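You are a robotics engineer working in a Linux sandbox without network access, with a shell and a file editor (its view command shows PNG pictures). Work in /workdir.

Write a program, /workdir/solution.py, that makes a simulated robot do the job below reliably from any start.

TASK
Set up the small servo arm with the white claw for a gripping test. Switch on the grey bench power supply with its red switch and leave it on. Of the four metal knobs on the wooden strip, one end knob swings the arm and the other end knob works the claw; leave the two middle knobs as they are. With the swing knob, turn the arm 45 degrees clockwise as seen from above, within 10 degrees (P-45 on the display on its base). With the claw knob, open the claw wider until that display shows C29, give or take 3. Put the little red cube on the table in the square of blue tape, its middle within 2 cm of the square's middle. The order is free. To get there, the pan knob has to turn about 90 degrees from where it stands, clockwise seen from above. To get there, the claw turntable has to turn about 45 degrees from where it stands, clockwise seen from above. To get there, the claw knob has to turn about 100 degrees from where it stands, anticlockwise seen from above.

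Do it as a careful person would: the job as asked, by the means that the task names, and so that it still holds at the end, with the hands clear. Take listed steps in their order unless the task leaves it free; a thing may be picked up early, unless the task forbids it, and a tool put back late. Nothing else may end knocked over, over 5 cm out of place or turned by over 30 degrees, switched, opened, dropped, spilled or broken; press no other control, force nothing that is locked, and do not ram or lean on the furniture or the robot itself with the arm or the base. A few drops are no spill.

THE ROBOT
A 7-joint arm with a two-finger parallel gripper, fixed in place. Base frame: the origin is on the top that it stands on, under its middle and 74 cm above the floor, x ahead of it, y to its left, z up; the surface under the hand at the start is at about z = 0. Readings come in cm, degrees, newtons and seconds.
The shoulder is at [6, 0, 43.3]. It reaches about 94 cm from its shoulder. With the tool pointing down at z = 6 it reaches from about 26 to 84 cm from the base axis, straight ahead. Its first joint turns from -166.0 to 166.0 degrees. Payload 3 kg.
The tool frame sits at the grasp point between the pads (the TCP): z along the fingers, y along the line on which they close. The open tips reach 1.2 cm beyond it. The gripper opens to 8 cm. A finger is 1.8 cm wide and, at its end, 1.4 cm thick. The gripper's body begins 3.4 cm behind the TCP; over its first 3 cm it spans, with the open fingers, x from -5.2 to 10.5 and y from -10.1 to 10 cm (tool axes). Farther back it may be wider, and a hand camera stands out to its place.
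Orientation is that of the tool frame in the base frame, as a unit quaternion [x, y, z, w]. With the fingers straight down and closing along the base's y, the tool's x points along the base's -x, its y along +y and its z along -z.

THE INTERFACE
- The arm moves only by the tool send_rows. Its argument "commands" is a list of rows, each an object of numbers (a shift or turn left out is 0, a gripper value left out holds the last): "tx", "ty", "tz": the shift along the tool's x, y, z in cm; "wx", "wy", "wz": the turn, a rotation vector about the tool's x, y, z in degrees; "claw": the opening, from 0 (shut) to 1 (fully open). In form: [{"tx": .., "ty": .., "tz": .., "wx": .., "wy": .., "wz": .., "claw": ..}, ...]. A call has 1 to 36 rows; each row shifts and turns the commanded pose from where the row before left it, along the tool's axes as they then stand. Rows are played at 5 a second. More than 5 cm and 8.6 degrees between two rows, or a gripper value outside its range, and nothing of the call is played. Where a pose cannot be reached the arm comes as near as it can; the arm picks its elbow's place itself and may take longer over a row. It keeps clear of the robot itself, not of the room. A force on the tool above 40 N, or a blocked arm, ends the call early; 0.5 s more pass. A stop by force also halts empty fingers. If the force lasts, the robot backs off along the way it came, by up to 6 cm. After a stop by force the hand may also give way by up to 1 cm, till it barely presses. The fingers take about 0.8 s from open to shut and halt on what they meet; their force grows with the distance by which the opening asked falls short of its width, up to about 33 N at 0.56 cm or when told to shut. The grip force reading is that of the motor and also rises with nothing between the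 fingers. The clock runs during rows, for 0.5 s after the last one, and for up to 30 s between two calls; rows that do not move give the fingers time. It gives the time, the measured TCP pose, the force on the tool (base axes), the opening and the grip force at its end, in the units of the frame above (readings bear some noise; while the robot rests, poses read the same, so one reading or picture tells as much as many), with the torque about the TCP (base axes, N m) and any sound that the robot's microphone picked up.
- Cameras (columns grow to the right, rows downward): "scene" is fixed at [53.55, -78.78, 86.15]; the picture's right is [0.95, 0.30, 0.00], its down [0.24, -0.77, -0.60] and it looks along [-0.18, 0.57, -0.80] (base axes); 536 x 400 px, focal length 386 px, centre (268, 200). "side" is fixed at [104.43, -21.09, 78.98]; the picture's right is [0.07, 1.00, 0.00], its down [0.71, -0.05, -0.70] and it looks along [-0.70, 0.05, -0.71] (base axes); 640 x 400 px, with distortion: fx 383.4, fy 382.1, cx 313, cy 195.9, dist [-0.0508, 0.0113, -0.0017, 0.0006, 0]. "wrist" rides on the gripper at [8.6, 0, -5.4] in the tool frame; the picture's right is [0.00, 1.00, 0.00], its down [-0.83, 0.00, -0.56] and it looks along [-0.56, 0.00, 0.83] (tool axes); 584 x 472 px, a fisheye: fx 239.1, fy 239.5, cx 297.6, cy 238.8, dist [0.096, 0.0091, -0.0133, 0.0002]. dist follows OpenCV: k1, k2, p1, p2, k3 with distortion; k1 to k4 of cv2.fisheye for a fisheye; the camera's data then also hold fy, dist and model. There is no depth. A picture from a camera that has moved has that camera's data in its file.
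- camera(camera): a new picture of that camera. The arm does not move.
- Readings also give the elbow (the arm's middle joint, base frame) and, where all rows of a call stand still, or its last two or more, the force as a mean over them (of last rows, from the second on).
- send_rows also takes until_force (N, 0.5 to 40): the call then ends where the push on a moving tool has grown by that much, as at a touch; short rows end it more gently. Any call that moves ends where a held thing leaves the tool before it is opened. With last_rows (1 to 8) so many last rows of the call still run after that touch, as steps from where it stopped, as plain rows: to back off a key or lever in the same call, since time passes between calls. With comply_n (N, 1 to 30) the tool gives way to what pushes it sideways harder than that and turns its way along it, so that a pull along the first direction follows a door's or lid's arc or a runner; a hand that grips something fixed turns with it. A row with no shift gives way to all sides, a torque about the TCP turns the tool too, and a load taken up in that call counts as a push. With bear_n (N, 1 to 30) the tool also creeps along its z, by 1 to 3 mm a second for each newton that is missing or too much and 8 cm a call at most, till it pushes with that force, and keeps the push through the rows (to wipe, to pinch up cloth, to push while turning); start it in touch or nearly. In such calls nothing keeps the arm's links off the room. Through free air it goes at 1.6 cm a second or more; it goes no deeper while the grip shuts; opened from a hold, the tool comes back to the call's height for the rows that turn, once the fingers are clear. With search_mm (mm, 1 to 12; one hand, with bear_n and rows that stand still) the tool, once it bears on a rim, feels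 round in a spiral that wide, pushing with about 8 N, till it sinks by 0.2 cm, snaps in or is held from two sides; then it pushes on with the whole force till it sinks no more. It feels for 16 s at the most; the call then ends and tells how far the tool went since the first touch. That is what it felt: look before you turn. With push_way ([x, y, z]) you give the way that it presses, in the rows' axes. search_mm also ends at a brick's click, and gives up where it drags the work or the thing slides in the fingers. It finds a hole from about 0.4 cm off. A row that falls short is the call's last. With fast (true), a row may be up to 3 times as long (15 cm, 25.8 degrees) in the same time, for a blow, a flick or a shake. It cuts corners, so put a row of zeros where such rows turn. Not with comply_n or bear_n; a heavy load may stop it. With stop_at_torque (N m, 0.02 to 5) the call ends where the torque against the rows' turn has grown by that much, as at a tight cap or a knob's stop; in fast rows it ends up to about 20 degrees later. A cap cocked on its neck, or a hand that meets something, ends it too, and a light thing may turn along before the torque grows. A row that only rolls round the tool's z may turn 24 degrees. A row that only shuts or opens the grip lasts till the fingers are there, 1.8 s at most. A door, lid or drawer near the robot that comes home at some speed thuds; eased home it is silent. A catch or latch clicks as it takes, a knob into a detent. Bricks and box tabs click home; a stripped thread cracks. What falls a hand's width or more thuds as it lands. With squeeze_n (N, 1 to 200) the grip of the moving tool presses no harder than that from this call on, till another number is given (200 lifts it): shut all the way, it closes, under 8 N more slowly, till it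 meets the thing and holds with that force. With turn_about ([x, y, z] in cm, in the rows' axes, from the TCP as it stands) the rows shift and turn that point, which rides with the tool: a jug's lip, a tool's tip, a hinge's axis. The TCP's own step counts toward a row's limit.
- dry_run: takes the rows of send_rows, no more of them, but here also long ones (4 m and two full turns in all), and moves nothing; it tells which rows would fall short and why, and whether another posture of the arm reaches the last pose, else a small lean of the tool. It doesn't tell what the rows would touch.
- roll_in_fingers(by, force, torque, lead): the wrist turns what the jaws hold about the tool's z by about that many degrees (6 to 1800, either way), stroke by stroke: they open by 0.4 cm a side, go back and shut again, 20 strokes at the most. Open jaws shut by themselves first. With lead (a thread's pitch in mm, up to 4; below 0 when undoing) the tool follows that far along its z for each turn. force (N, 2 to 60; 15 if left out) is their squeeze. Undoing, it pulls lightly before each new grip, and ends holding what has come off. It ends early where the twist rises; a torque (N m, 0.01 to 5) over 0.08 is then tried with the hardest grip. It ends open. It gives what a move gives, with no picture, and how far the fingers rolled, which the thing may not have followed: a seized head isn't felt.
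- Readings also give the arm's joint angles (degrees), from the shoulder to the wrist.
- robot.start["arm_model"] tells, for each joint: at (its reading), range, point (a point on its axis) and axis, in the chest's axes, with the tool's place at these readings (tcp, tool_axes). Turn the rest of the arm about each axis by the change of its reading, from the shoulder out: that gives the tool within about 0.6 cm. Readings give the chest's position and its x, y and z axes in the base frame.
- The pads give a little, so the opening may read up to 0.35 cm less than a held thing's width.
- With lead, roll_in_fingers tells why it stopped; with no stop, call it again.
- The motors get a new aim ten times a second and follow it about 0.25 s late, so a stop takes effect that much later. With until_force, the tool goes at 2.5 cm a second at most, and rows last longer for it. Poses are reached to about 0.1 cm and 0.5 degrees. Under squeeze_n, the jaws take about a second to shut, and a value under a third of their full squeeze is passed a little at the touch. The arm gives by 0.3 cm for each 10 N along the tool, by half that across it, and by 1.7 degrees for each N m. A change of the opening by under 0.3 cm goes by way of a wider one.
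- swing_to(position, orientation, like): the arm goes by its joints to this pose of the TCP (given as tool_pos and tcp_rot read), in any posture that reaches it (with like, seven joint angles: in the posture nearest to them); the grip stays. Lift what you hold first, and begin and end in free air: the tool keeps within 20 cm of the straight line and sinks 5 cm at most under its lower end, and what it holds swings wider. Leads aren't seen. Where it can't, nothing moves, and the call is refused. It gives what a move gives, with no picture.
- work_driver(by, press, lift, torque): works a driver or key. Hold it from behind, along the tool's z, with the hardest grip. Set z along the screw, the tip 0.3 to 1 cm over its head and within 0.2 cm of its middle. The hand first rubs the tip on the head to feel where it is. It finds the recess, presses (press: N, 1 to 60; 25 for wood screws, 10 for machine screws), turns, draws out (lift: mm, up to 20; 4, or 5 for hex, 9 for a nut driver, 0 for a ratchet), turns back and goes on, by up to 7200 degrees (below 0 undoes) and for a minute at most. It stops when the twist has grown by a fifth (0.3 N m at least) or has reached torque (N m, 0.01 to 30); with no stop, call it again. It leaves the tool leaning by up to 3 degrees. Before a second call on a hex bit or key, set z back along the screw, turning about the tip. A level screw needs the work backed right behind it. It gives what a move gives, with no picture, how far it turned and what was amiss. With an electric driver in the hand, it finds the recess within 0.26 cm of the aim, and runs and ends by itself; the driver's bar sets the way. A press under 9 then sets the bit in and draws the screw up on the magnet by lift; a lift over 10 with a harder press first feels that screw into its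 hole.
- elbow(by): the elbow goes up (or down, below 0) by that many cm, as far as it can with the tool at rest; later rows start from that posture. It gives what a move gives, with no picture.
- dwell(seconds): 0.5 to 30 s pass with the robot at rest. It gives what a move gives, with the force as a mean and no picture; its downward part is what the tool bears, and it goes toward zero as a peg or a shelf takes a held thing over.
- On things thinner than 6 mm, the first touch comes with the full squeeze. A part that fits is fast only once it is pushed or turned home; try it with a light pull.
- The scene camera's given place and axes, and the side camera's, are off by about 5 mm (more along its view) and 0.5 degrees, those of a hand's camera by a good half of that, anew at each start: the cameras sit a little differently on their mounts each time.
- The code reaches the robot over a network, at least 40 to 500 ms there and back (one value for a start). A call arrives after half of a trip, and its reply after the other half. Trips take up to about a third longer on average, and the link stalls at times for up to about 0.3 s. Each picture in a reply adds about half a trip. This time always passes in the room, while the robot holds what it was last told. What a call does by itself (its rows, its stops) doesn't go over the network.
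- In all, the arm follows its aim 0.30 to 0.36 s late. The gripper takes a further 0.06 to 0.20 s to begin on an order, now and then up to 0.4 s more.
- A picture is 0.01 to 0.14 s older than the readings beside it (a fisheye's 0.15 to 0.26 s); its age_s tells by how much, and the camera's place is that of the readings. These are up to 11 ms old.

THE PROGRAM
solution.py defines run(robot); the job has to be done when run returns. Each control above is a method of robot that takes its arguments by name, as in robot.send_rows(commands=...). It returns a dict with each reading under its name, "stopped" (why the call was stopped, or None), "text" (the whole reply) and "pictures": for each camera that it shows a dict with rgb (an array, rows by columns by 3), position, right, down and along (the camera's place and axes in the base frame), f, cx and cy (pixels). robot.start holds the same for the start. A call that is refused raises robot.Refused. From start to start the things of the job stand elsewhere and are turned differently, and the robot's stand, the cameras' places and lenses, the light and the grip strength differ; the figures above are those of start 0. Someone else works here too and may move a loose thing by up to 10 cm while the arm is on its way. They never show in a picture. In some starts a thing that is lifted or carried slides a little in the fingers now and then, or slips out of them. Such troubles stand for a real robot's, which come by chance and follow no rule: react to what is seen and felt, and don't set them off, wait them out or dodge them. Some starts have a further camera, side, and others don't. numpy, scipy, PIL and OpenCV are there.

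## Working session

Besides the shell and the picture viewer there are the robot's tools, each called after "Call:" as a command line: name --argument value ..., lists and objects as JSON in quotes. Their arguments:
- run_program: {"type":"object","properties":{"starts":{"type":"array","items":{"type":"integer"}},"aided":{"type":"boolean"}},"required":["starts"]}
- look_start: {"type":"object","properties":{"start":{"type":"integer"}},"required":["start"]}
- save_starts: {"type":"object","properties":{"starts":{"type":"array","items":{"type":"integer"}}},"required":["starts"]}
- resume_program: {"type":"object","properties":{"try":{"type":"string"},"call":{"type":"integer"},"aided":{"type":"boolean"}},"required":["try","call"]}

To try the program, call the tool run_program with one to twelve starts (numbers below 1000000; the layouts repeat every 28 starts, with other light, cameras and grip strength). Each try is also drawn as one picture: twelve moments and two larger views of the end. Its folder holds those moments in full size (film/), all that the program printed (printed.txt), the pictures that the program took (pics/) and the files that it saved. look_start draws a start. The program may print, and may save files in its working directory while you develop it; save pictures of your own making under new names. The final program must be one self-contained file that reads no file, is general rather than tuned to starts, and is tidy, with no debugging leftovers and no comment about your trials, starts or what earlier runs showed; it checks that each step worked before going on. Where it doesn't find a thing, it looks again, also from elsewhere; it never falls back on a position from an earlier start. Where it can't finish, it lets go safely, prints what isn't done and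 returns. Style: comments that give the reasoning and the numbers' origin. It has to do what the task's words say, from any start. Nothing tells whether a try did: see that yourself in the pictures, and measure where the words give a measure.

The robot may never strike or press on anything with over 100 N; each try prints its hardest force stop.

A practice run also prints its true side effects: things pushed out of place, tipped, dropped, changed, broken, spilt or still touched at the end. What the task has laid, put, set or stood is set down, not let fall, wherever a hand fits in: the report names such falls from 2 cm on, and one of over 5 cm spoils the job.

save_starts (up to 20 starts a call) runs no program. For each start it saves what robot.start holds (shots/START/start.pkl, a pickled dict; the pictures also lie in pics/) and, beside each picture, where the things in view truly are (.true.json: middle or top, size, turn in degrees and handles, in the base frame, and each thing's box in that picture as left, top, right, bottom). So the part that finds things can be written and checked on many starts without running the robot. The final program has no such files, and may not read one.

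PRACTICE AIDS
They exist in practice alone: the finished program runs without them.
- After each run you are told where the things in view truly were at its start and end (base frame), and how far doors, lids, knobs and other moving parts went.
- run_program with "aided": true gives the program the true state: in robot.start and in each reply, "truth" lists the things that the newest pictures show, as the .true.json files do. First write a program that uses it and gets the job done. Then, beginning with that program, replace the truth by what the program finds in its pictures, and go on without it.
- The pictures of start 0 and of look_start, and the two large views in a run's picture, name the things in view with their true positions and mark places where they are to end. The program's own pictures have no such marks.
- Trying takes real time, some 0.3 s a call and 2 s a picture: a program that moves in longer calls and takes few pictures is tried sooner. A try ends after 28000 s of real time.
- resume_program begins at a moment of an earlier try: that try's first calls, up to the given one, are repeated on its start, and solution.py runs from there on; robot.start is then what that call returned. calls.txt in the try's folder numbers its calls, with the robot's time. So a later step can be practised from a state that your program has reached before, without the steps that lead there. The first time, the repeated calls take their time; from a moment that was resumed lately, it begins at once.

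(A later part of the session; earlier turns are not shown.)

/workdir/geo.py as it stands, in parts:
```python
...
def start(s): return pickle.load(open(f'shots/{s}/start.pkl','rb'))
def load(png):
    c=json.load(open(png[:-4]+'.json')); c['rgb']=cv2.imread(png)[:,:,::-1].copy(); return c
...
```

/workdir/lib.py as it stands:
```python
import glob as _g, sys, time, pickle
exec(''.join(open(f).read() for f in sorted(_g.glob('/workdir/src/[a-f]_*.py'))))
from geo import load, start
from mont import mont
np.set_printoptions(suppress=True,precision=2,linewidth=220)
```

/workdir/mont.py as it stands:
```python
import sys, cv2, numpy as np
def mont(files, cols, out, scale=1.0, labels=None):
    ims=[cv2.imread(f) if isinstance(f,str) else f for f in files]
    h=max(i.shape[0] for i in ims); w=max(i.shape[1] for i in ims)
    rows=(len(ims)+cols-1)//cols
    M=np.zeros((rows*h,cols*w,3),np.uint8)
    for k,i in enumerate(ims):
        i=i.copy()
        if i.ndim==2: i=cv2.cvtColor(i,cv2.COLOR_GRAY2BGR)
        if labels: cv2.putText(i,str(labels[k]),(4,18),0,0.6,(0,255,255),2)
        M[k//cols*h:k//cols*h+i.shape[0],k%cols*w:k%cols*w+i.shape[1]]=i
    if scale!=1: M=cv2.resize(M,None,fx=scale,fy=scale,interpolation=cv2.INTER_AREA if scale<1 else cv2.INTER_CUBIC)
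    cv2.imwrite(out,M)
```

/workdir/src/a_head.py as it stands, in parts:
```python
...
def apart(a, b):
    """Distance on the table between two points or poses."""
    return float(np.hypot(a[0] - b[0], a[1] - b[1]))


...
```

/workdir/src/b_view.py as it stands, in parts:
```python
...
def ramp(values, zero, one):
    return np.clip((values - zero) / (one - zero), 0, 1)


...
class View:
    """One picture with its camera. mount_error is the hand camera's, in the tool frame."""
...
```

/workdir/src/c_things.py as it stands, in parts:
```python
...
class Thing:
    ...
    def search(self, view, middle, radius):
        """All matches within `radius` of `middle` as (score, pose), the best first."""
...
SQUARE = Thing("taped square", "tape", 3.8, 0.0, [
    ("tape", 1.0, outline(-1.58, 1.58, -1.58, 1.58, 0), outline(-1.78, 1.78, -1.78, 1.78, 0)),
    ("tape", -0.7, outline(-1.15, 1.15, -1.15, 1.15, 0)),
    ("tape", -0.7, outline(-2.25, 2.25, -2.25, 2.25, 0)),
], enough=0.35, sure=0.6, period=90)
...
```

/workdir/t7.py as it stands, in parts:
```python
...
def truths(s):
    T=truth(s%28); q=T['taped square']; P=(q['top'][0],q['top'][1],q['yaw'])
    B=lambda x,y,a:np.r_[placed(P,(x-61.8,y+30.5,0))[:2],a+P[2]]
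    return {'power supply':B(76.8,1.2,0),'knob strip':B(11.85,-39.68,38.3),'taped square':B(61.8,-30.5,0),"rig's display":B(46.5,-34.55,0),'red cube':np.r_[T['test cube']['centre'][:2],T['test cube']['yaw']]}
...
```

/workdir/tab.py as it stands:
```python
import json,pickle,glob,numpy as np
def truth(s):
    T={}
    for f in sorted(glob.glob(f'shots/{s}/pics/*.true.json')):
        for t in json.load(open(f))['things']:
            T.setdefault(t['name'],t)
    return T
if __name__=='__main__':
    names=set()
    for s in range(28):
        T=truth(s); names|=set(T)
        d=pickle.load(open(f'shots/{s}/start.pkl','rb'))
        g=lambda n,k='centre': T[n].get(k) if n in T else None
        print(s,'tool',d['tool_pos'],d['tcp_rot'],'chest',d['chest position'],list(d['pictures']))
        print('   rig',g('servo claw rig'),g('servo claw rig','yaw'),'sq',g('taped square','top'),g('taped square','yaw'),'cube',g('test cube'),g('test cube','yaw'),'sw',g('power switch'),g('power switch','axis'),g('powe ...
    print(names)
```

Call:
run_program --starts '[1017,1007,1016,21]'

```text
start 1017: the program ran to its end; ended at 465 s after 224 calls; force stops 0; side effects: none; picture: runs/013_start1017/film.png
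truly, at the start (base frame, cm): power switch middle [76.8, 1.2, 8.1], turned to -12.0 degrees (shut -12.0, open 12.0); pan knob middle [8.1, -42.6, 2.9], turned to 0.0 degrees (shut -150.0, open 150.0); claw turntable middle [46.5, -30.9, 7.5], turned to -0.0 degrees (shut -75.0, open 75.0); claw knob middle [15.6, -36.7, 2.9], turned to 0.0 degrees (shut -150.0, open 150.0); test cube middle [56.4, -8.0, 0.8], turned 22.0 degrees; taped square top [61.8, -30.5, 0.0], turned 0.0 degrees; claw boom middle [51.2, -31.4, 8.6], turned to -0.0 degrees (shut -25.0, open 50.0); claw wrist middle [56.5, -31.1, 7.5], turned to 0.0 degrees (shut -75.0, open 75.0); servo claw rig middle [46.5, -30.5, 2.5], turned 0.0 degrees; claw finger middle [60.4, -32.5, 8.8], turned to 17.5 degrees (shut 0.0, open 35.0); claw thumb middle [60.4, -28.5, 8.8], turned to 17.5 degrees (shut 0.0, open 35.0); servo lead middle [19.8, -25.7, 2.0]; green test lead middle [46.0, -16.9, 2.3]; crocodile clip middle [11.2, -29.2, 5.3], turned -52.0 degrees; tilt knob middle [13.1, -38.7, 2.9], turned to -50.0 degrees (shut -150.0, open 150.0); white test lead middle [48.9, -12.1, 2.2]
truly, at the end (base frame, cm): power switch middle [76.8, 1.2, 8.1], turned to 12.0 degrees (shut -12.0, open 12.0); pan knob middle [8.0, -42.6, 2.9], turned to -90.4 degrees (shut -150.0, open 150.0); claw turntable middle [46.2, -30.8, 7.5], turned to -44.0 degrees (shut -75.0, open 75.0); claw knob middle [15.5, -36.8, 2.9], turned to 106.1 degrees (shut -150.0, open 150.0); test cube middle [62.0, -30.6, 0.8], turned -151.0 degrees; taped square top [61.8, -30.5, 0.0], turned 0.0 degrees; claw thumb middle [58.1, -38.1, 8.8], turned to 28.9 degrees (shut 0.0, open 35.0); claw wrist middle [53.3, -37.9, 7.5],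 turned to 0.0 degrees (shut -75.0, open 75.0); claw boom middle [49.2, -34.4, 8.6], turned to -0.0 degrees (shut -25.0, open 50.0); claw finger middle [54.5, -41.8, 8.8], turned to 28.9 degrees (shut 0.0, open 35.0); servo claw rig middle [46.5, -30.5, 2.5], turned 0.0 degrees; small bolt middle [79.3, -23.3, 0.7], turned 160.0 degrees; servo lead rig plug middle [41.3, -28.4, 2.2], turned 0.0 degrees; green test lead middle [46.0, -16.9, 2.3]; small bolt middle [79.9, -21.9, 0.7], turned -160.0 degrees; small bolt middle [79.6, -20.7, 0.7], turned 24.0 degrees
truly, parts that move: power switch turns from -12 (shut) to 12 (open) degrees: -12 at the start, -12 to 12 on the way, 12 at the end; pan knob turns from -150 (shut) to 150 (open) degrees: 0 at the start, -90.4 to 0.3 on the way, -90.4 at the end; claw turntable turns from -75 (shut) to 75 (open) degrees: -0 at the start, -44 to -0 on the way, -44 at the end; claw knob turns from -150 (shut) to 150 (open) degrees: 0 at the start, -0.1 to 106.1 on the way, 106.1 at the end; claw boom turns from -25 (shut) to 50 (open) degrees: -0 at the start, -0 to -0 on the way, -0 at the end; claw wrist turns from -75 (shut) to 75 (open) degrees: 0 at the start, 0 to 0 on the way, 0 at the end; claw finger turns from 0 (shut) to 35 (open) degrees: 17.5 at the start, 17.5 to 28.9 on the way, 28.9 at the end; claw thumb turns from 0 (shut) to 35 (open) degrees: 17.5 at the start, 17.5 to 28.9 on the way, 28.9 at the end
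Done: the supply is on, the display shows P-44 and C29, and the cube is in the square.

start 1007: the program ran to its end; ended at 663 s after 412 calls; force stops 0; side effects: none; picture: runs/013_start1007/film.png
truly, at the start (base frame, cm): power switch middle [76.8, 1.2, 8.1], turned to -12.0 degrees (shut -12.0, open 12.0); pan knob middle [8.1, -42.6, 2.9], turned to 0.0 degrees (shut -150.0, open 150.0); claw turntable middle [46.5, -30.9, 7.5], turned to -0.0 degrees (shut -75.0, open 75.0); claw knob middle [15.6, -36.7, 2.9], turned to 0.0 degrees (shut -150.0, open 150.0); test cube middle [72.7, -37.4, 0.8], turned 169.0 degrees; taped square top [61.8, -30.5, 0.0], turned 0.0 degrees; tilt knob middle [13.1, -38.7, 2.9], turned to -50.0 degrees (shut -150.0, open 150.0); crocodile clip middle [11.2, -29.2, 5.3], turned -52.0 degrees; roll knob middle [10.6, -40.6, 2.9], turned to -0.0 degrees (shut -150.0, open 150.0); servo lead middle [19.8, -25.7, 2.0]; knob board middle [11.3, -37.8, 2.0], turned 38.0 degrees; tilt wire middle [7.0, -30.1, 6.1]; servo lead rig plug middle [41.3, -28.4, 2.2], turned 0.0 degrees; capacitor middle [6.4, -27.6, 7.4], turned -52.0 degrees; claw wire middle [5.6, -33.4, 5.8]; claw boom middle [51.2, -31.4, 8.6], turned to -0.0 degrees (shut -25.0, open 50.0)
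truly, at the end (base frame, cm): power switch middle [76.8, 1.2, 8.1], turned to 12.0 degrees (shut -12.0, open 12.0); claw turntable middle [46.3, -30.8, 7.5], turned to -42.6 degrees (shut -75.0, open 75.0); claw knob middle [15.5, -36.8, 2.9], turned to 92.5 degrees (shut -150.0, open 150.0); test cube middle [72.7, -37.4, 0.8], turned 169.0 degrees; taped square top [61.8, -30.5, 0.0], turned 0.0 degrees; claw boom middle [49.3, -34.3, 8.6], turned to -0.0 degrees (shut -25.0, open 50.0); servo lead rig plug middle [41.3, -28.4, 2.2], turned 0.0 degrees; servo lead middle [19.8, -25.7, 2.0]; crocodile clip middle [11.2, -29.2, 5.3], turned -52.0 degrees; servo claw rig middle [46.5, -30.5, 2.5], turned 0.0 degrees; claw wrist middle [53.4, -37.7, 7.5], turned to 0.0 degrees (shut -75.0, open 75.0); capacitor middle [6.4, -27.6, 7.4], turned -52.0 degrees; tilt wire middle [7.0, -30.1, 6.1]; knob board middle [11.2, -37.8, 2.0], turned 38.0 degrees; claw finger middle [54.8, -41.6, 8.8], turned to 28.7 degrees (shut 0.0, open 35.0); claw wire middle [5.6, -33.4, 5.8]
truly, parts that move: power switch turns from -12 (shut) to 12 (open) degrees: -12 at the start, -12 to 12 on the way, 12 at the end; pan knob turns from -150 (shut) to 150 (open) degrees: 0 at the start, -85.2 to 0 on the way, -85.2 at the end; claw turntable turns from -75 (shut) to 75 (open) degrees: -0 at the start, -42.6 to -0 on the way, -42.6 at the end; claw knob turns from -150 (shut) to 150 (open) degrees: 0 at the start, -0.3 to 92.5 on the way, 92.5 at the end; tilt knob turns from -150 (shut) to 150 (open) degrees: -50 at the start, -50 to -50 on the way, -50 at the end; roll knob turns from -150 (shut) to 150 (open) degrees: -0 at the start, -0 to -0 on the way, -0 at the end; claw boom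 turns from -25 (shut) to 50 (open) degrees: -0 at the start, -0 to -0 on the way, -0 at the end; claw wrist turns from -75 (shut) to 75 (open) degrees: 0 at the start, 0 to 0 on the way, 0 at the end
Setback: the taped square was not found.
Setback: the taped square was not found.
Setback: the taped square was not found.
Setback: the taped square was not found.
Setback: the taped square was not found.
Setback: the taped square was not found.
Setback: the taped square was not found.
Setback: the taped square was not found.
Not done: putting the cube into the square (the taped square was not found)

start 1016: the program ran to its end; ended at 587 s after 267 calls; force stops 0; side effects: none; picture: runs/013_start1016/film.png
truly, at the start (base frame, cm): power switch middle [76.8, 1.2, 8.1], turned to -12.0 degrees (shut -12.0, open 12.0); pan knob middle [8.1, -42.6, 2.9], turned to 0.0 degrees (shut -150.0, open 150.0); claw turntable middle [46.5, -30.9, 7.5], turned to -0.0 degrees (shut -75.0, open 75.0); claw knob middle [15.6, -36.7, 2.9], turned to 0.0 degrees (shut -150.0, open 150.0); test cube middle [64.4, -16.5, 0.8], turned -178.0 degrees; taped square top [61.8, -30.5, 0.0], turned 0.0 degrees; roll knob middle [10.6, -40.6, 2.9], turned to -0.0 degrees (shut -150.0, open 150.0); tilt knob middle [13.1, -38.7, 2.9], turned to -50.0 degrees (shut -150.0, open 150.0); crocodile clip middle [3.8, -35.0, 6.0], turned -52.0 degrees; claw wire middle [5.6, -33.4, 5.8]; knob board middle [11.3, -37.8, 2.0], turned 38.0 degrees; roll wire middle [3.4, -34.7, 5.3]; pan wire middle [3.5, -34.5, 5.4]; tilt wire middle [7.0, -30.1, 6.1]; crocodile clip middle [11.2, -29.2, 5.3], turned -52.0 degrees; capacitor middle [6.4, -27.6, 7.4], turned -52.0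 degrees
truly, at the end (base frame, cm): power switch middle [76.8, 1.2, 8.1], turned to 12.0 degrees (shut -12.0, open 12.0); pan knob middle [8.3, -42.6, 2.9], turned to -90.0 degrees (shut -150.0, open 150.0); claw turntable middle [46.2, -30.8, 7.5], turned to -45.1 degrees (shut -75.0, open 75.0); claw knob middle [15.6, -36.6, 2.9], turned to 105.3 degrees (shut -150.0, open 150.0); test cube middle [61.9, -30.5, 0.8], turned 150.0 degrees; taped square top [61.8, -30.5, 0.0], turned 0.0 degrees; claw thumb middle [57.9, -38.3, 8.8], turned to 28.9 degrees (shut 0.0, open 35.0); claw wrist middle [53.1, -38.0, 7.5], turned to 0.0 degrees (shut -75.0, open 75.0); claw boom middle [49.1, -34.5, 8.6], turned to -0.0 degrees (shut -25.0, open 50.0); claw finger middle [54.3, -42.0, 8.8], turned to 28.9 degrees (shut 0.0, open 35.0); servo claw rig middle [46.5, -30.5, 2.5], turned 0.0 degrees; small bolt middle [79.3, -23.3, 0.7], turned 160.0 degrees; servo lead rig plug middle [41.3, -28.4, 2.2], turned 0.0 degrees; green test lead middle [46.0, -16.9, 2.3]; small bolt middle [79.9, -21.9, 0.7], turned -160.0 degrees; small bolt middle [79.6, -20.7, 0.7], turned 24.0 degrees
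truly, parts that move: power switch turns from -12 (shut) to 12 (open) degrees: -12 at the start, -12 to 12 on the way, 12 at the end; pan knob turns from -150 (shut) to 150 (open) degrees: 0 at the start, -90.1 to 1.7 on the way, -90 at the end; claw turntable turns from -75 (shut) to 75 (open) degrees: -0 at the start, -45.1 to -0 on the way, -45.1 at the end; claw knob turns from -150 (shut) to 150 (open) degrees: 0 at the start, -1.7 to 105.3 on the way, 105.3 at the end; roll knob turns from -150 (shut) to 150 (open) degrees: -0 at the start, -0 to -0 on the way, -0 at the end; tilt knob turns from -150 (shut) to 150 (open) degrees: -50 at the start, -50 to -50 on the way, -50 at the end; claw boom turns from -25 (shut) to 50 (open) degrees: -0 at the start, -0 to -0 on the way, -0 at the end; claw wrist turns from -75 (shut) to 75 (open) degrees: 0 at the start, 0 to 0 on the way, 0 at the end
Done: the supply is on, the display shows P-45 and C29, and the cube is in the square.

start 21: the program ran to its end; ended at 441 s after 242 calls; force stops 0; side effects: none; picture: runs/013_start21/film.png
truly, at the start (base frame, cm): power switch middle [-1.2, 66.8, 8.1], turned to -12.0 degrees (shut -12.0, open 12.0); pan knob middle [42.6, -1.9, 2.9], turned to 0.0 degrees (shut -150.0, open 150.0); claw turntable middle [30.8, 36.5, 7.5], turned to -0.0 degrees (shut -75.0, open 75.0); test cube middle [33.1, 60.3, 0.8], turned -158.0 degrees; taped square top [30.5, 51.8, 0.0], turned 90.0 degrees; white test lead middle [12.1, 38.9, 2.2]; green test lead middle [16.9, 36.0, 2.3]; claw thumb middle [28.5, 50.4, 8.8], turned to 17.5 degrees (shut 0.0, open 35.0); claw boom middle [31.4, 41.2, 8.6], turned to -0.0 degrees (shut -25.0, open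 50.0); banana plug middle [-7.0, 66.0, 9.1], turned 90.0 degrees; claw wrist middle [31.1, 46.5, 7.5], turned to 0.0 degrees (shut -75.0, open 75.0); claw finger middle [32.5, 50.4, 8.8], turned to 17.5 degrees (shut 0.0, open 35.0); flux remover bottle middle [-12.8, 47.4, 58.2], turned 100.0 degrees; banana plug middle [-7.0, 70.8, 9.1], turned 90.0 degrees; servo claw rig middle [30.5, 36.5, 2.5], turned 90.0 degrees; parts jar middle [-11.0, 64.0, 50.5], turned 90.0 degrees
truly, at the end (base frame, cm): power switch middle [-1.2, 66.8, 8.1], turned to 12.0 degrees (shut -12.0, open 12.0); claw turntable middle [30.7, 36.3, 7.5], turned to -46.0 degrees (shut -75.0, open 75.0); test cube middle [30.3, 52.1, 0.8], turned -135.0 degrees; taped square top [30.5, 51.8, 0.0], turned 90.0 degrees; claw thumb middle [38.5, 47.8, 8.8], turned to 28.7 degrees (shut 0.0, open 35.0); claw wrist middle [38.1, 43.0, 7.5], turned to 0.0 degrees (shut -75.0, open 75.0); claw boom middle [34.5, 39.1, 8.6], turned to -0.0 degrees (shut -25.0, open 50.0); claw finger middle [42.1, 44.1, 8.8], turned to 28.7 degrees (shut 0.0, open 35.0); servo claw rig middle [30.5, 36.5, 2.5], turned 90.0 degrees; small bolt middle [23.3, 69.3, 0.7], turned -110.0 degrees; servo lead rig plug middle [28.4, 31.3, 2.2], turned 90.0 degrees; small bolt middle [21.9, 69.9, 0.7], turned -70.0 degrees; green test lead middle [16.9, 36.0, 2.3]; small bolt middle [20.7, 69.7, 0.7], turned 114.0 degrees; screw dish middle [22.0, 71.0, 1.3], turned 90.0 degrees; small bolt middle [23.9, 71.5, 0.7], turned 98.0 degrees
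truly, parts that move: power switch turns from -12 (shut) to 12 (open) degrees: -12 at the start, -12 to 12 on the way, 12 at the end; pan knob turns from -150 (shut) to 150 (open) degrees: 0 at the start, -91.8 to 24.7 on the way, -91.7 at the end; claw turntable turns from -75 (shut) to 75 (open) degrees: -0 at the start, -46 to 13 on the way, -46 at the end; claw thumb turns from 0 (shut) to 35 (open) degrees: 17.5 at the start, 17.5 to 28.7 on the way, 28.7 at the end; claw boom turns from -25 (shut) to 50 (open) degrees: -0 at the start, -0 to -0 on the way, -0 at the end; claw wrist turns from -75 (shut) to 75 (open) degrees: 0 at the start, 0 to 0 on the way, 0 at the end; claw finger turns from 0 (shut) to 35 (open) degrees: 17.5 at the start, 17.5 to 28.7 on the way, 28.7 at the end; voltage dial turns from 0 (shut) to 270 (open) degrees: 112.5 at the start, 112.5 to 112.5 on the way, 112.5 at the end
Done: the supply is on, the display shows P-46 and C29, and the cube is in the square.
```

```bash
cd /workdir; grep -n -E "square|^    go" runs/013_start1007/trace.txt | cut -c1-150 | sed -n 1,50p; ls runs/013_start1007/pics/*.png | tr '\n' ' ' | sed 's#runs/013_start1007/pics/##g' | cut -c1-1200
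```

```text
4:    go [73.51 -9.51 18.  ] -100 -15 97
9:    go [ 73.94 -12.72  18.  ] -100 -15 61
16:    go [76.94 -3.63 16.  ] -90 -17 174
24:    go [ 73.94 -12.78  18.  ] -100 -15 60
33:    go [-11.74 -36.17  16.  ] 391 30 67
37:    go [ 39.61 -42.47  16.  ] 63 30 24
41:    go [ 39.31 -43.39   4.14] 54 30 3
51:    go [ 10.41 -38.11  13.  ] -37 0 107
56:    go [ 12.42 -40.35  13.  ] -21 0 58
61:    go [ 15.57 -36.64  12.  ] -39 0 107
79:    go [ 39.45 -43.58  16.  ] 55 30 43
83:    go [ 39.31 -43.47   4.14] 54 30 8
92:    go [ 12.44 -40.41  13.  ] -36 0 84
97:    go [  8.08 -42.67  12.  ] 54 0 68
114:    go [ 39.37 -43.5   16.  ] 54 30 33
118:    go [ 38.99 -43.31   4.14] 53 30 3
122:  matches taped square 2 
126:    go [ 28.09 -31.22  24.  ] 132 -10 145
127:  matches taped square 2 
129:    go [ 28.09 -31.22  24.  ] -158 -10 85
130:  matches taped square 2 
133:    go [ 28.09 -31.22  24.  ] 62 -10 103
134:  matches taped square 2 
136:    go [  1.55 -44.97  24.  ] 92 -10 54
137:  matches taped square 2 
139:    go [  1.55 -44.97  24.  ] -198 -10 17
140:  matches taped square 2 
142:    go [  1.55 -44.97  24.  ] 22 -10 29
143:  matches taped square 2 
147:    go [44.56 -6.28 24.  ] 172 -10 208
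148:  matches taped square 2 
152:    go [44.56 -6.28 24.  ] -118 -10 223
153:  matches taped square 2 
155:  matches taped square 2 
157:    go [41.59 -5.88 24.  ] 172 -10 211
158:  matches taped square 2 
160:    go [41.59 -5.88 24.  ] -118 -10 175
161:  matches taped square 2 
165:    go [41.59 -5.88 24.  ] 102 -10 232
166:  matches taped square 2 
169:    go [ 30.09 -33.46  24.  ] 132 -10 102
170:  matches taped square 2 
172:    go [ 30.09 -33.46  24.  ] -158 -10 56
173:  matches taped square 2 
176:    go [ 30.09 -33.46  24.  ] 62 -10 76
177:  matches taped square 2 
181:  matches taped square 2 
183:    go [ 28.1  -31.21  24.  ] 132 -10 123
184:  matches taped square 2 
186:    go [ 28.1  -31.21  24.  ] -158 -10 91
000_scene.png 000_side.png 000_wrist.png 002_wrist.png 003_scene.png 008_wrist.png 014_wrist.png 021_wrist.png 033_wrist.png 035_wrist.png 036_scene.png 042_wrist.png 047_wrist.png 053_wrist.png 055_wrist.png 056_scene.png 065_wrist.png 071_wrist.png 078_wrist.png 099_wrist.png 105_wrist.png 113_wrist.png 119_wrist.png 138_wrist.png 143_wrist.png 145_wrist.png 146_scene.png 151_wrist.png 152_scene.png 155_wrist.png 156_scene.png 160_wrist.png 161_scene.png 164_wrist.png 165_scene.png 168_wrist.png 169_scene.png 172_wrist.png 173_scene.png 178_wrist.png 179_scene.png 184_wrist.png 185_scene.png 187_wrist.png 188_scene.png 191_wrist.png 192_scene.png 195_wrist.png 196_scene.png 201_wrist.png 202_scene.png 206_wrist.png 207_scene.png 210_wrist.png 211_scene.png 215_wrist.png 216_scene.png 218_wrist.png 219_scene.png 222_wrist.png 223_scene.png 226_wrist.png 227_scene.png 231_wrist.png 232_scene.png 235_wrist.png 236_scene.png 239_wrist.png 240_scene.png 243_wrist.png 244_scene.png 249_wrist.png 250_scene.png 256_wrist.png 257_scene.png 259_wrist.png 260_scene.png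 263_wrist.png 264_scene.png 267_wrist.png 268_scene.png 273_wrist.png 274_scene.png 278_wrist.png 279_scene.png 282_wrist.p
```

```bash
cd /workdir; python3 - <<'E'
from mont import mont
import glob
r='runs/013_start1007/pics/'
last=sorted(glob.glob(r+'*_scene.png'))[-1]
f=[r+n+'.png' for n in ('000_scene','146_scene','145_wrist','151_wrist','155_wrist','160_wrist','178_wrist','191_wrist')]+[last]
mont(f,3,'v/m.png',labels=[x[-13:-4] for x in f])
E
```

```text
(no output)
```

View /workdir/v/m.png

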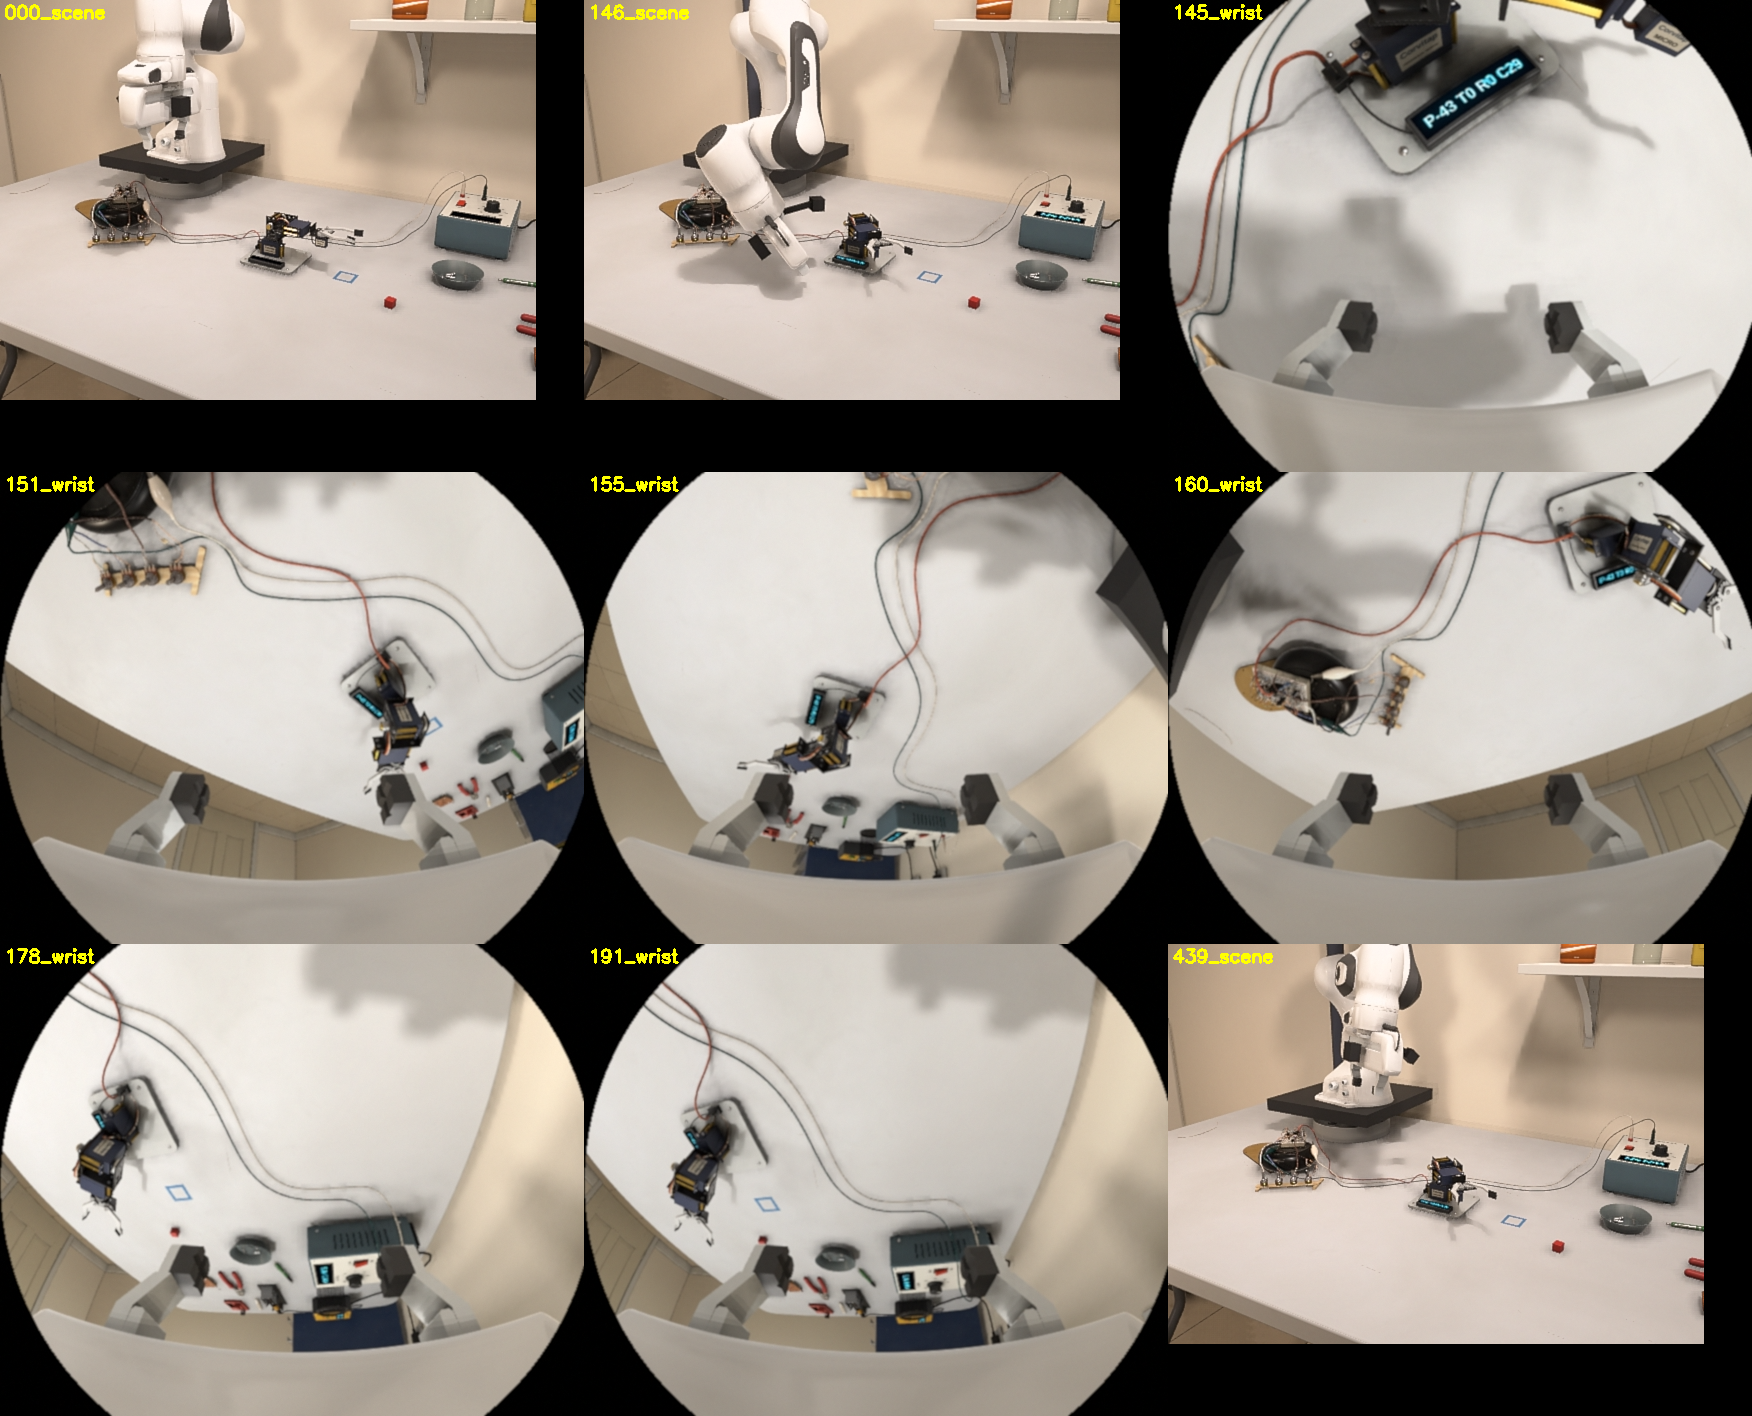

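```bash
cd /workdir; cat > t37.py <<'E'
from lib import *
from t7 import truths
import lib
SQUARE.enough=0.02
orig=lib.colour_maps
def variant(kind):
    def f(rgb):
        m=orig(rgb)
        if kind:
            pixels = rgb.reshape(-1, 3)[::7].astype(float); peak = pixels.max(1)
            bright = pixels[(peak >= np.percentile(peak, 45)) & (peak < 253)]
            spread = np.ptp(bright, axis=1) / (bright.max(1) + 1)
            table = np.median(bright[spread <= np.percentile(spread, 60)], axis=0)
            smooth = cv2.GaussianBlur(rgb.astype(np.float32), (0, 0), 0.7)
            red, light, blue = np.moveaxis(np.log((smooth + 10) / (table + 10)), -1, 0)
            warm, yellow = red - light, light - blue
            m['tape']=np.minimum(ramp(-warm, 0.03, 0.22), ramp(-yellow, 0.04, 0.16)) * ramp(light, -1.3, -1.0)
        return m
    return f
items=[(str(s)+k,start(s)['pictures'][k],truths(s)['taped square']) for s in range(1000,1020) for k in ('scene','side')]
items+=[(n,load(f'runs/013_start1007/pics/{n}.png'),(61.8,-30.5,0)) for n in ('146_scene','178_wrist','191_wrist','151_wrist')]
for name,c,tr in items[int(sys.argv[1])::2]:
    line=f'{name:10s}'
    for kind in (0,1):
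        lib.colour_maps=variant(kind)
        M=SQUARE.search(View(c,np.zeros(3) if 'wrist' in name else None),(0,0),100)
        good=[m for m in M if apart(m[1],tr)<5]; bad=[m for m in M if apart(m[1],tr)>=5]
        line+=' | '+(f'{good[0][0]:.2f} e{apart(good[0][1],tr):.1f}' if good else ' --      ')+(f' F{bad[0][0]:.2f} {bad[0][1][:2].round()}' if bad else '').ljust(20)
    print(line,flush=True)
E
(python3 t37.py 0 > o1.txt &  python3 t37.py 1 > o2.txt; wait); cat o1.txt o2.txt
```

```text
1000scene  | 0.86 e1.5                     | 0.80 e1.5 F0.04 [ 77. -23.]  
1001scene  | 0.68 e0.2                     | 0.75 e0.2 F0.02 [30. 37.]    
1002scene  | 0.48 e1.2                     | 0.64 e1.2                    
1003scene  | 0.59 e1.4                     | 0.72 e1.4                    
1004scene  |  --                           | 0.59 e0.1                    
1005scene  | 0.90 e0.4                     | 0.89 e0.4 F0.03 [ 43. -27.]  
1006scene  | 0.78 e1.2                     | 0.83 e1.2                    
1007scene  |  --                           |  --                          
1008scene  | 0.53 e0.6                     | 0.70 e0.6                    
1009scene  | 0.90 e0.4                     | 0.89 e0.4 F0.02 [ 46. -32.]  
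1010scene  |  --                           | 0.65 e2.0                    
1011scene  | 0.90 e1.0                     | 0.92 e1.0 F0.02 [75. -5.]    
1012scene  | 0.95 e1.0                     | 0.92 e1.0 F0.03 [ 47. -31.]  
1013scene  | 0.56 e2.0                     | 0.68 e2.0                    
1014scene  | 0.95 e0.3                     | 0.98 e0.3 F0.04 [ 7. 67.]    
1015scene  | 0.84 e1.4                     | 0.88 e1.4 F0.02 [ 43. -26.]  
1016scene  | 0.74 e2.1                     | 0.78 e2.1                    
1017scene  | 0.73 e0.4                     | 0.85 e0.4                    
1018scene  | 0.87 e2.1                     | 0.91 e2.2 F0.03 [77. -7.]    
1019scene  | 0.57 e0.9                     | 0.64 e0.9                    
146_scene  |  --       F0.07 [ 42. -31.]   |  --                          
191_wrist  |  --       F0.02 [ 44. -37.]   | 0.32 e0.2 F0.05 [100.  -6.]  
1000side   |  --                           | 0.48 e1.7                    
1001side   | 0.31 e0.8                     | 0.50 e0.9                    
1002side   | 0.12 e2.5                     | 0.52 e1.6                    
1003side   | 0.30 e1.2                     | 0.31 e1.2                    
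1004side   | 0.64 e1.2                     | 0.74 e1.2                    
1005side   | 0.77 e1.0                     | 0.72 e1.0                    
1006side   | 0.30 e0.5                     | 0.51 e0.5                    
1007side   | 0.36 e1.1                     | 0.58 e1.2                    
1008side   | 0.51 e0.9                     | 0.67 e0.9                    
1009side   | 0.54 e1.1                     | 0.63 e1.1                    
1010side   | 0.62 e0.3                     | 0.75 e0.3                    
1011side   | 0.77 e0.5                     | 0.69 e0.5                    
1012side   | 0.09 e2.6                     | 0.61 e0.7                    
1013side   | 0.12 e1.8                     | 0.11 e1.8 F0.03 [91. -3.]    
1014side   | 0.26 e1.8                     | 0.31 e1.8                    
1015side   | 0.78 e0.9                     | 0.79 e0.9                    
1016side   | 0.79 e0.6                     | 0.79 e0.6                    
1017side   | 0.64 e0.8                     | 0.67 e0.8                    
1018side   | 0.27 e0.7                     | 0.39 e0.7                    
1019side   | 0.24 e0.8                     |  --                          
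178_wrist  | 0.19 e0.2 F0.04 [96. -6.]     | 0.39 e0.2 F0.02 [ 44. -37.]  
151_wrist  |  --                           |  --                          
```

```bash
cd /workdir; python3 - <<'E'
s=open('t37.py').read()
s=s.replace("""            m['tape']=np.minimum(ramp(-warm, 0.03, 0.22), ramp(-yellow, 0.04, 0.16)) * ramp(light, -1.3, -1.0)
""","""            if kind==1: m['tape']=np.minimum(ramp(-warm, 0.03, 0.22), ramp(-yellow, 0.04, 0.16)) * ramp(light, -1.3, -1.0)
            if kind==2: m['tape']=ramp(blue-red, 0.06, 0.4) * ramp(light, -1.3, -1.0)
            if kind==3: m['tape']=ramp(blue-red, 0.04, 0.35) * ramp(light, -1.0, -0.7)
""").replace("for kind in (0,1)","for kind in (1,2,3)")
s=s.replace("for name,c,tr in items[","""import glob,re
for run in ('011_start62','011_start70','011_start32','011_start59','013_start21','013_start1016'):
    tr=truths(int(run.split('start')[1]))['taped square']
    fs=[f for f in sorted(glob.glob(f'runs/{run}/pics/*_wrist.png')) if (lambda c: apart(c['position'],tr)<11 and 15<c['position'][2]<28)(load(f))]
    items+=[(run[-4:]+'wrist'+f[-13:-10],load(f),tr) for f in fs[:1]+fs[-1:]]
for name,c,tr in items[""")
open('t37.py','w').write(s)
E
(python3 t37.py 0 > o1.txt &  python3 t37.py 1 > o2.txt; wait); cat o1.txt o2.txt
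```

```text
1000scene  | 0.80 e1.5 F0.04 [ 77. -23.]   | 0.72 e1.5 F0.04 [ 43. -29.]   | 0.62 e1.5                    
1001scene  | 0.75 e0.2 F0.02 [30. 37.]     | 0.74 e0.2 F0.04 [30. 37.]     | 0.72 e0.2                    
1002scene  | 0.64 e1.2                     | 0.66 e1.2                     | 0.69 e1.2                    
1003scene  | 0.72 e1.4                     | 0.70 e1.4 F0.02 [ 42. -28.]   | 0.70 e1.4                    
1004scene  | 0.59 e0.1                     | 0.60 e0.1 F0.07 [ 27. -15.]   | 0.60 e0.1                    
1005scene  | 0.89 e0.4 F0.03 [ 43. -27.]   | 0.87 e0.4 F0.05 [ 43. -27.]   | 0.80 e0.4                    
1006scene  | 0.83 e1.2                     | 0.81 e1.2 F0.03 [81.  5.]     | 0.78 e1.2 F0.07 [64. -4.]    
1007scene  |  --                           | 0.38 e2.1 F0.12 [-10. -26.]   | 0.40 e2.1                    
1008scene  | 0.70 e0.6                     | 0.72 e0.6 F0.03 [ 43. -30.]   | 0.75 e0.6                    
1009scene  | 0.89 e0.4 F0.02 [ 46. -32.]   | 0.85 e0.4 F0.06 [ 46. -32.]   | 0.79 e0.4 F0.04 [72. -4.]    
1010scene  | 0.65 e2.0                     | 0.62 e2.0 F0.11 [ -4. -33.]   | 0.60 e2.0                    
1011scene  | 0.92 e1.0 F0.02 [75. -5.]     | 0.90 e1.0 F0.04 [ 42. -32.]   | 0.83 e1.0                    
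1012scene  | 0.92 e1.0 F0.03 [ 47. -31.]   | 0.90 e1.0 F0.07 [ 47. -31.]   | 0.84 e1.0 F0.05 [75. -4.]    
1013scene  | 0.68 e2.0                     | 0.71 e2.0 F0.03 [ 45. -29.]   | 0.71 e2.0                    
1014scene  | 0.98 e0.3 F0.04 [ 7. 67.]     | 0.96 e0.3 F0.08 [31. 34.]     | 0.94 e0.3                    
1015scene  | 0.88 e1.4 F0.02 [ 43. -26.]   | 0.86 e1.4 F0.04 [ 43. -26.]   | 0.82 e1.4                    
1016scene  | 0.78 e2.1                     | 0.79 e2.1 F0.08 [76. -7.]     | 0.76 e2.1 F0.09 [76. -7.]    
1017scene  | 0.85 e0.4                     | 0.85 e0.4 F0.06 [ 45. -33.]   | 0.86 e0.4                    
1018scene  | 0.91 e2.2 F0.03 [77. -7.]     | 0.90 e2.2 F0.06 [ 44. -30.]   | 0.86 e2.2 F0.03 [70. -6.]    
1019scene  | 0.64 e0.9                     | 0.63 e0.9                     | 0.60 e0.9                    
146_scene  |  --                           | 0.37 e2.1 F0.06 [-14. -21.]   | 0.39 e2.1 F0.11 [ -4. -26.]  
191_wrist  | 0.32 e0.2 F0.05 [100.  -6.]   | 0.33 e0.2                     | 0.34 e0.2 F0.03 [ 46. -37.]  
rt62wrist205 | 1.00 e0.3                     | 1.00 e0.3 F0.05 [41. 31.]     | 1.00 e0.3 F0.03 [44. 33.]    
rt70wrist145 | 1.00 e0.5                     | 1.00 e0.5 F0.10 [ 42. -34.]   | 1.00 e0.5                    
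rt32wrist136 | 1.00 e0.2                     | 1.00 e0.2 F0.05 [ 44. -43.]   | 0.99 e0.2 F0.02 [ 44. -43.]  
rt59wrist140 | 1.00 e0.5                     | 1.00 e0.5 F0.04 [ 44. -42.]   | 1.00 e0.5 F0.04 [ 44. -42.]  
rt21wrist228 | 1.00 e0.2 F0.03 [43. 34.]     | 1.00 e0.2 F0.04 [36. 34.]     | 0.98 e0.2 F0.26 [34. 35.]    
1016wrist101 |  --       F0.03 [95.  4.]     |  --       F0.05 [ 52. -35.]   |  --       F0.12 [91.  4.]    
1000side   | 0.48 e1.7                     | 0.45 e1.8 F0.07 [ -3. -16.]   | 0.41 e1.8                    
1001side   | 0.50 e0.9                     | 0.47 e0.9                     | 0.52 e0.9 F0.04 [36. 46.]    
1002side   | 0.52 e1.6                     |  --                           | 0.51 e1.6                    
1003side   | 0.31 e1.2                     | 0.31 e1.2 F0.05 [  0. -29.]   | 0.30 e1.2                    
1004side   | 0.74 e1.2                     | 0.72 e1.2                     | 0.70 e1.2                    
1005side   | 0.72 e1.0                     | 0.69 e1.0                     | 0.62 e1.0 F0.02 [97.  7.]    
1006side   | 0.51 e0.5                     | 0.52 e0.5                     | 0.55 e0.5                    
1007side   | 0.58 e1.2                     | 0.55 e1.2                     | 0.57 e1.2                    
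1008side   | 0.67 e0.9                     | 0.63 e0.9 F0.09 [  5. -32.]   | 0.61 e0.9                    
1009side   | 0.63 e1.1                     | 0.60 e1.1                     | 0.58 e1.1                    
1010side   | 0.75 e0.3                     | 0.68 e0.3                     | 0.66 e0.3                    
1011side   | 0.69 e0.5                     | 0.67 e0.5                     | 0.59 e0.5                    
1012side   | 0.61 e0.7                     | 0.58 e0.7                     | 0.57 e0.7 F0.02 [ 15. -95.]  
1013side   | 0.11 e1.8 F0.03 [91. -3.]     | 0.12 e1.8 F0.03 [91. -3.]     | 0.11 e2.0                    
1014side   | 0.31 e1.8                     | 0.29 e1.8 F0.06 [15. 68.]     | 0.28 e1.8                    
1015side   | 0.79 e0.9                     | 0.75 e0.9 F0.03 [ 51. -32.]   | 0.68 e0.9 F0.06 [89. -6.]    
1016side   | 0.79 e0.6                     | 0.78 e0.6                     | 0.74 e0.6                    
1017side   | 0.67 e0.8                     | 0.65 e0.8                     | 0.62 e0.8                    
1018side   | 0.39 e0.7                     | 0.38 e0.7 F0.09 [  7. -31.]   | 0.38 e0.7                    
1019side   |  --                           |  --                           |  --                          
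178_wrist  | 0.39 e0.2 F0.02 [ 44. -37.]   | 0.40 e0.2 F0.04 [ 46. -37.]   | 0.42 e0.2 F0.04 [ 46. -37.]  
151_wrist  |  --                           |  --                           |  --       F0.03 [ 48. -36.]  
rt62wrist401 | 0.25 e0.9                     | 0.26 e0.8 F0.05 [43. 34.]     | 0.23 e0.9                    
rt70wrist190 | 0.89 e0.4 F0.04 [ 48. -35.]   | 0.89 e0.4 F0.04 [ 48. -36.]   | 0.15 e0.7 F0.05 [ 48. -36.]  
rt32wrist186 | 0.90 e0.2 F0.02 [ 48. -35.]   | 0.93 e0.2 F0.21 [ 48. -38.]   | 0.85 e0.2                    
rt59wrist201 | 0.95 e0.5                     | 0.97 e0.4 F0.05 [ 44. -42.]   | 0.96 e0.5 F0.05 [ 44. -42.]  
rt21wrist277 | 0.93 e0.2                     | 0.95 e0.2                     | 0.90 e0.2                    
1016wrist308 | 0.27 e1.0                     | 0.96 e0.2 F0.06 [ 43. -43.]   | 0.86 e0.2 F0.06 [ 43. -43.]  
```

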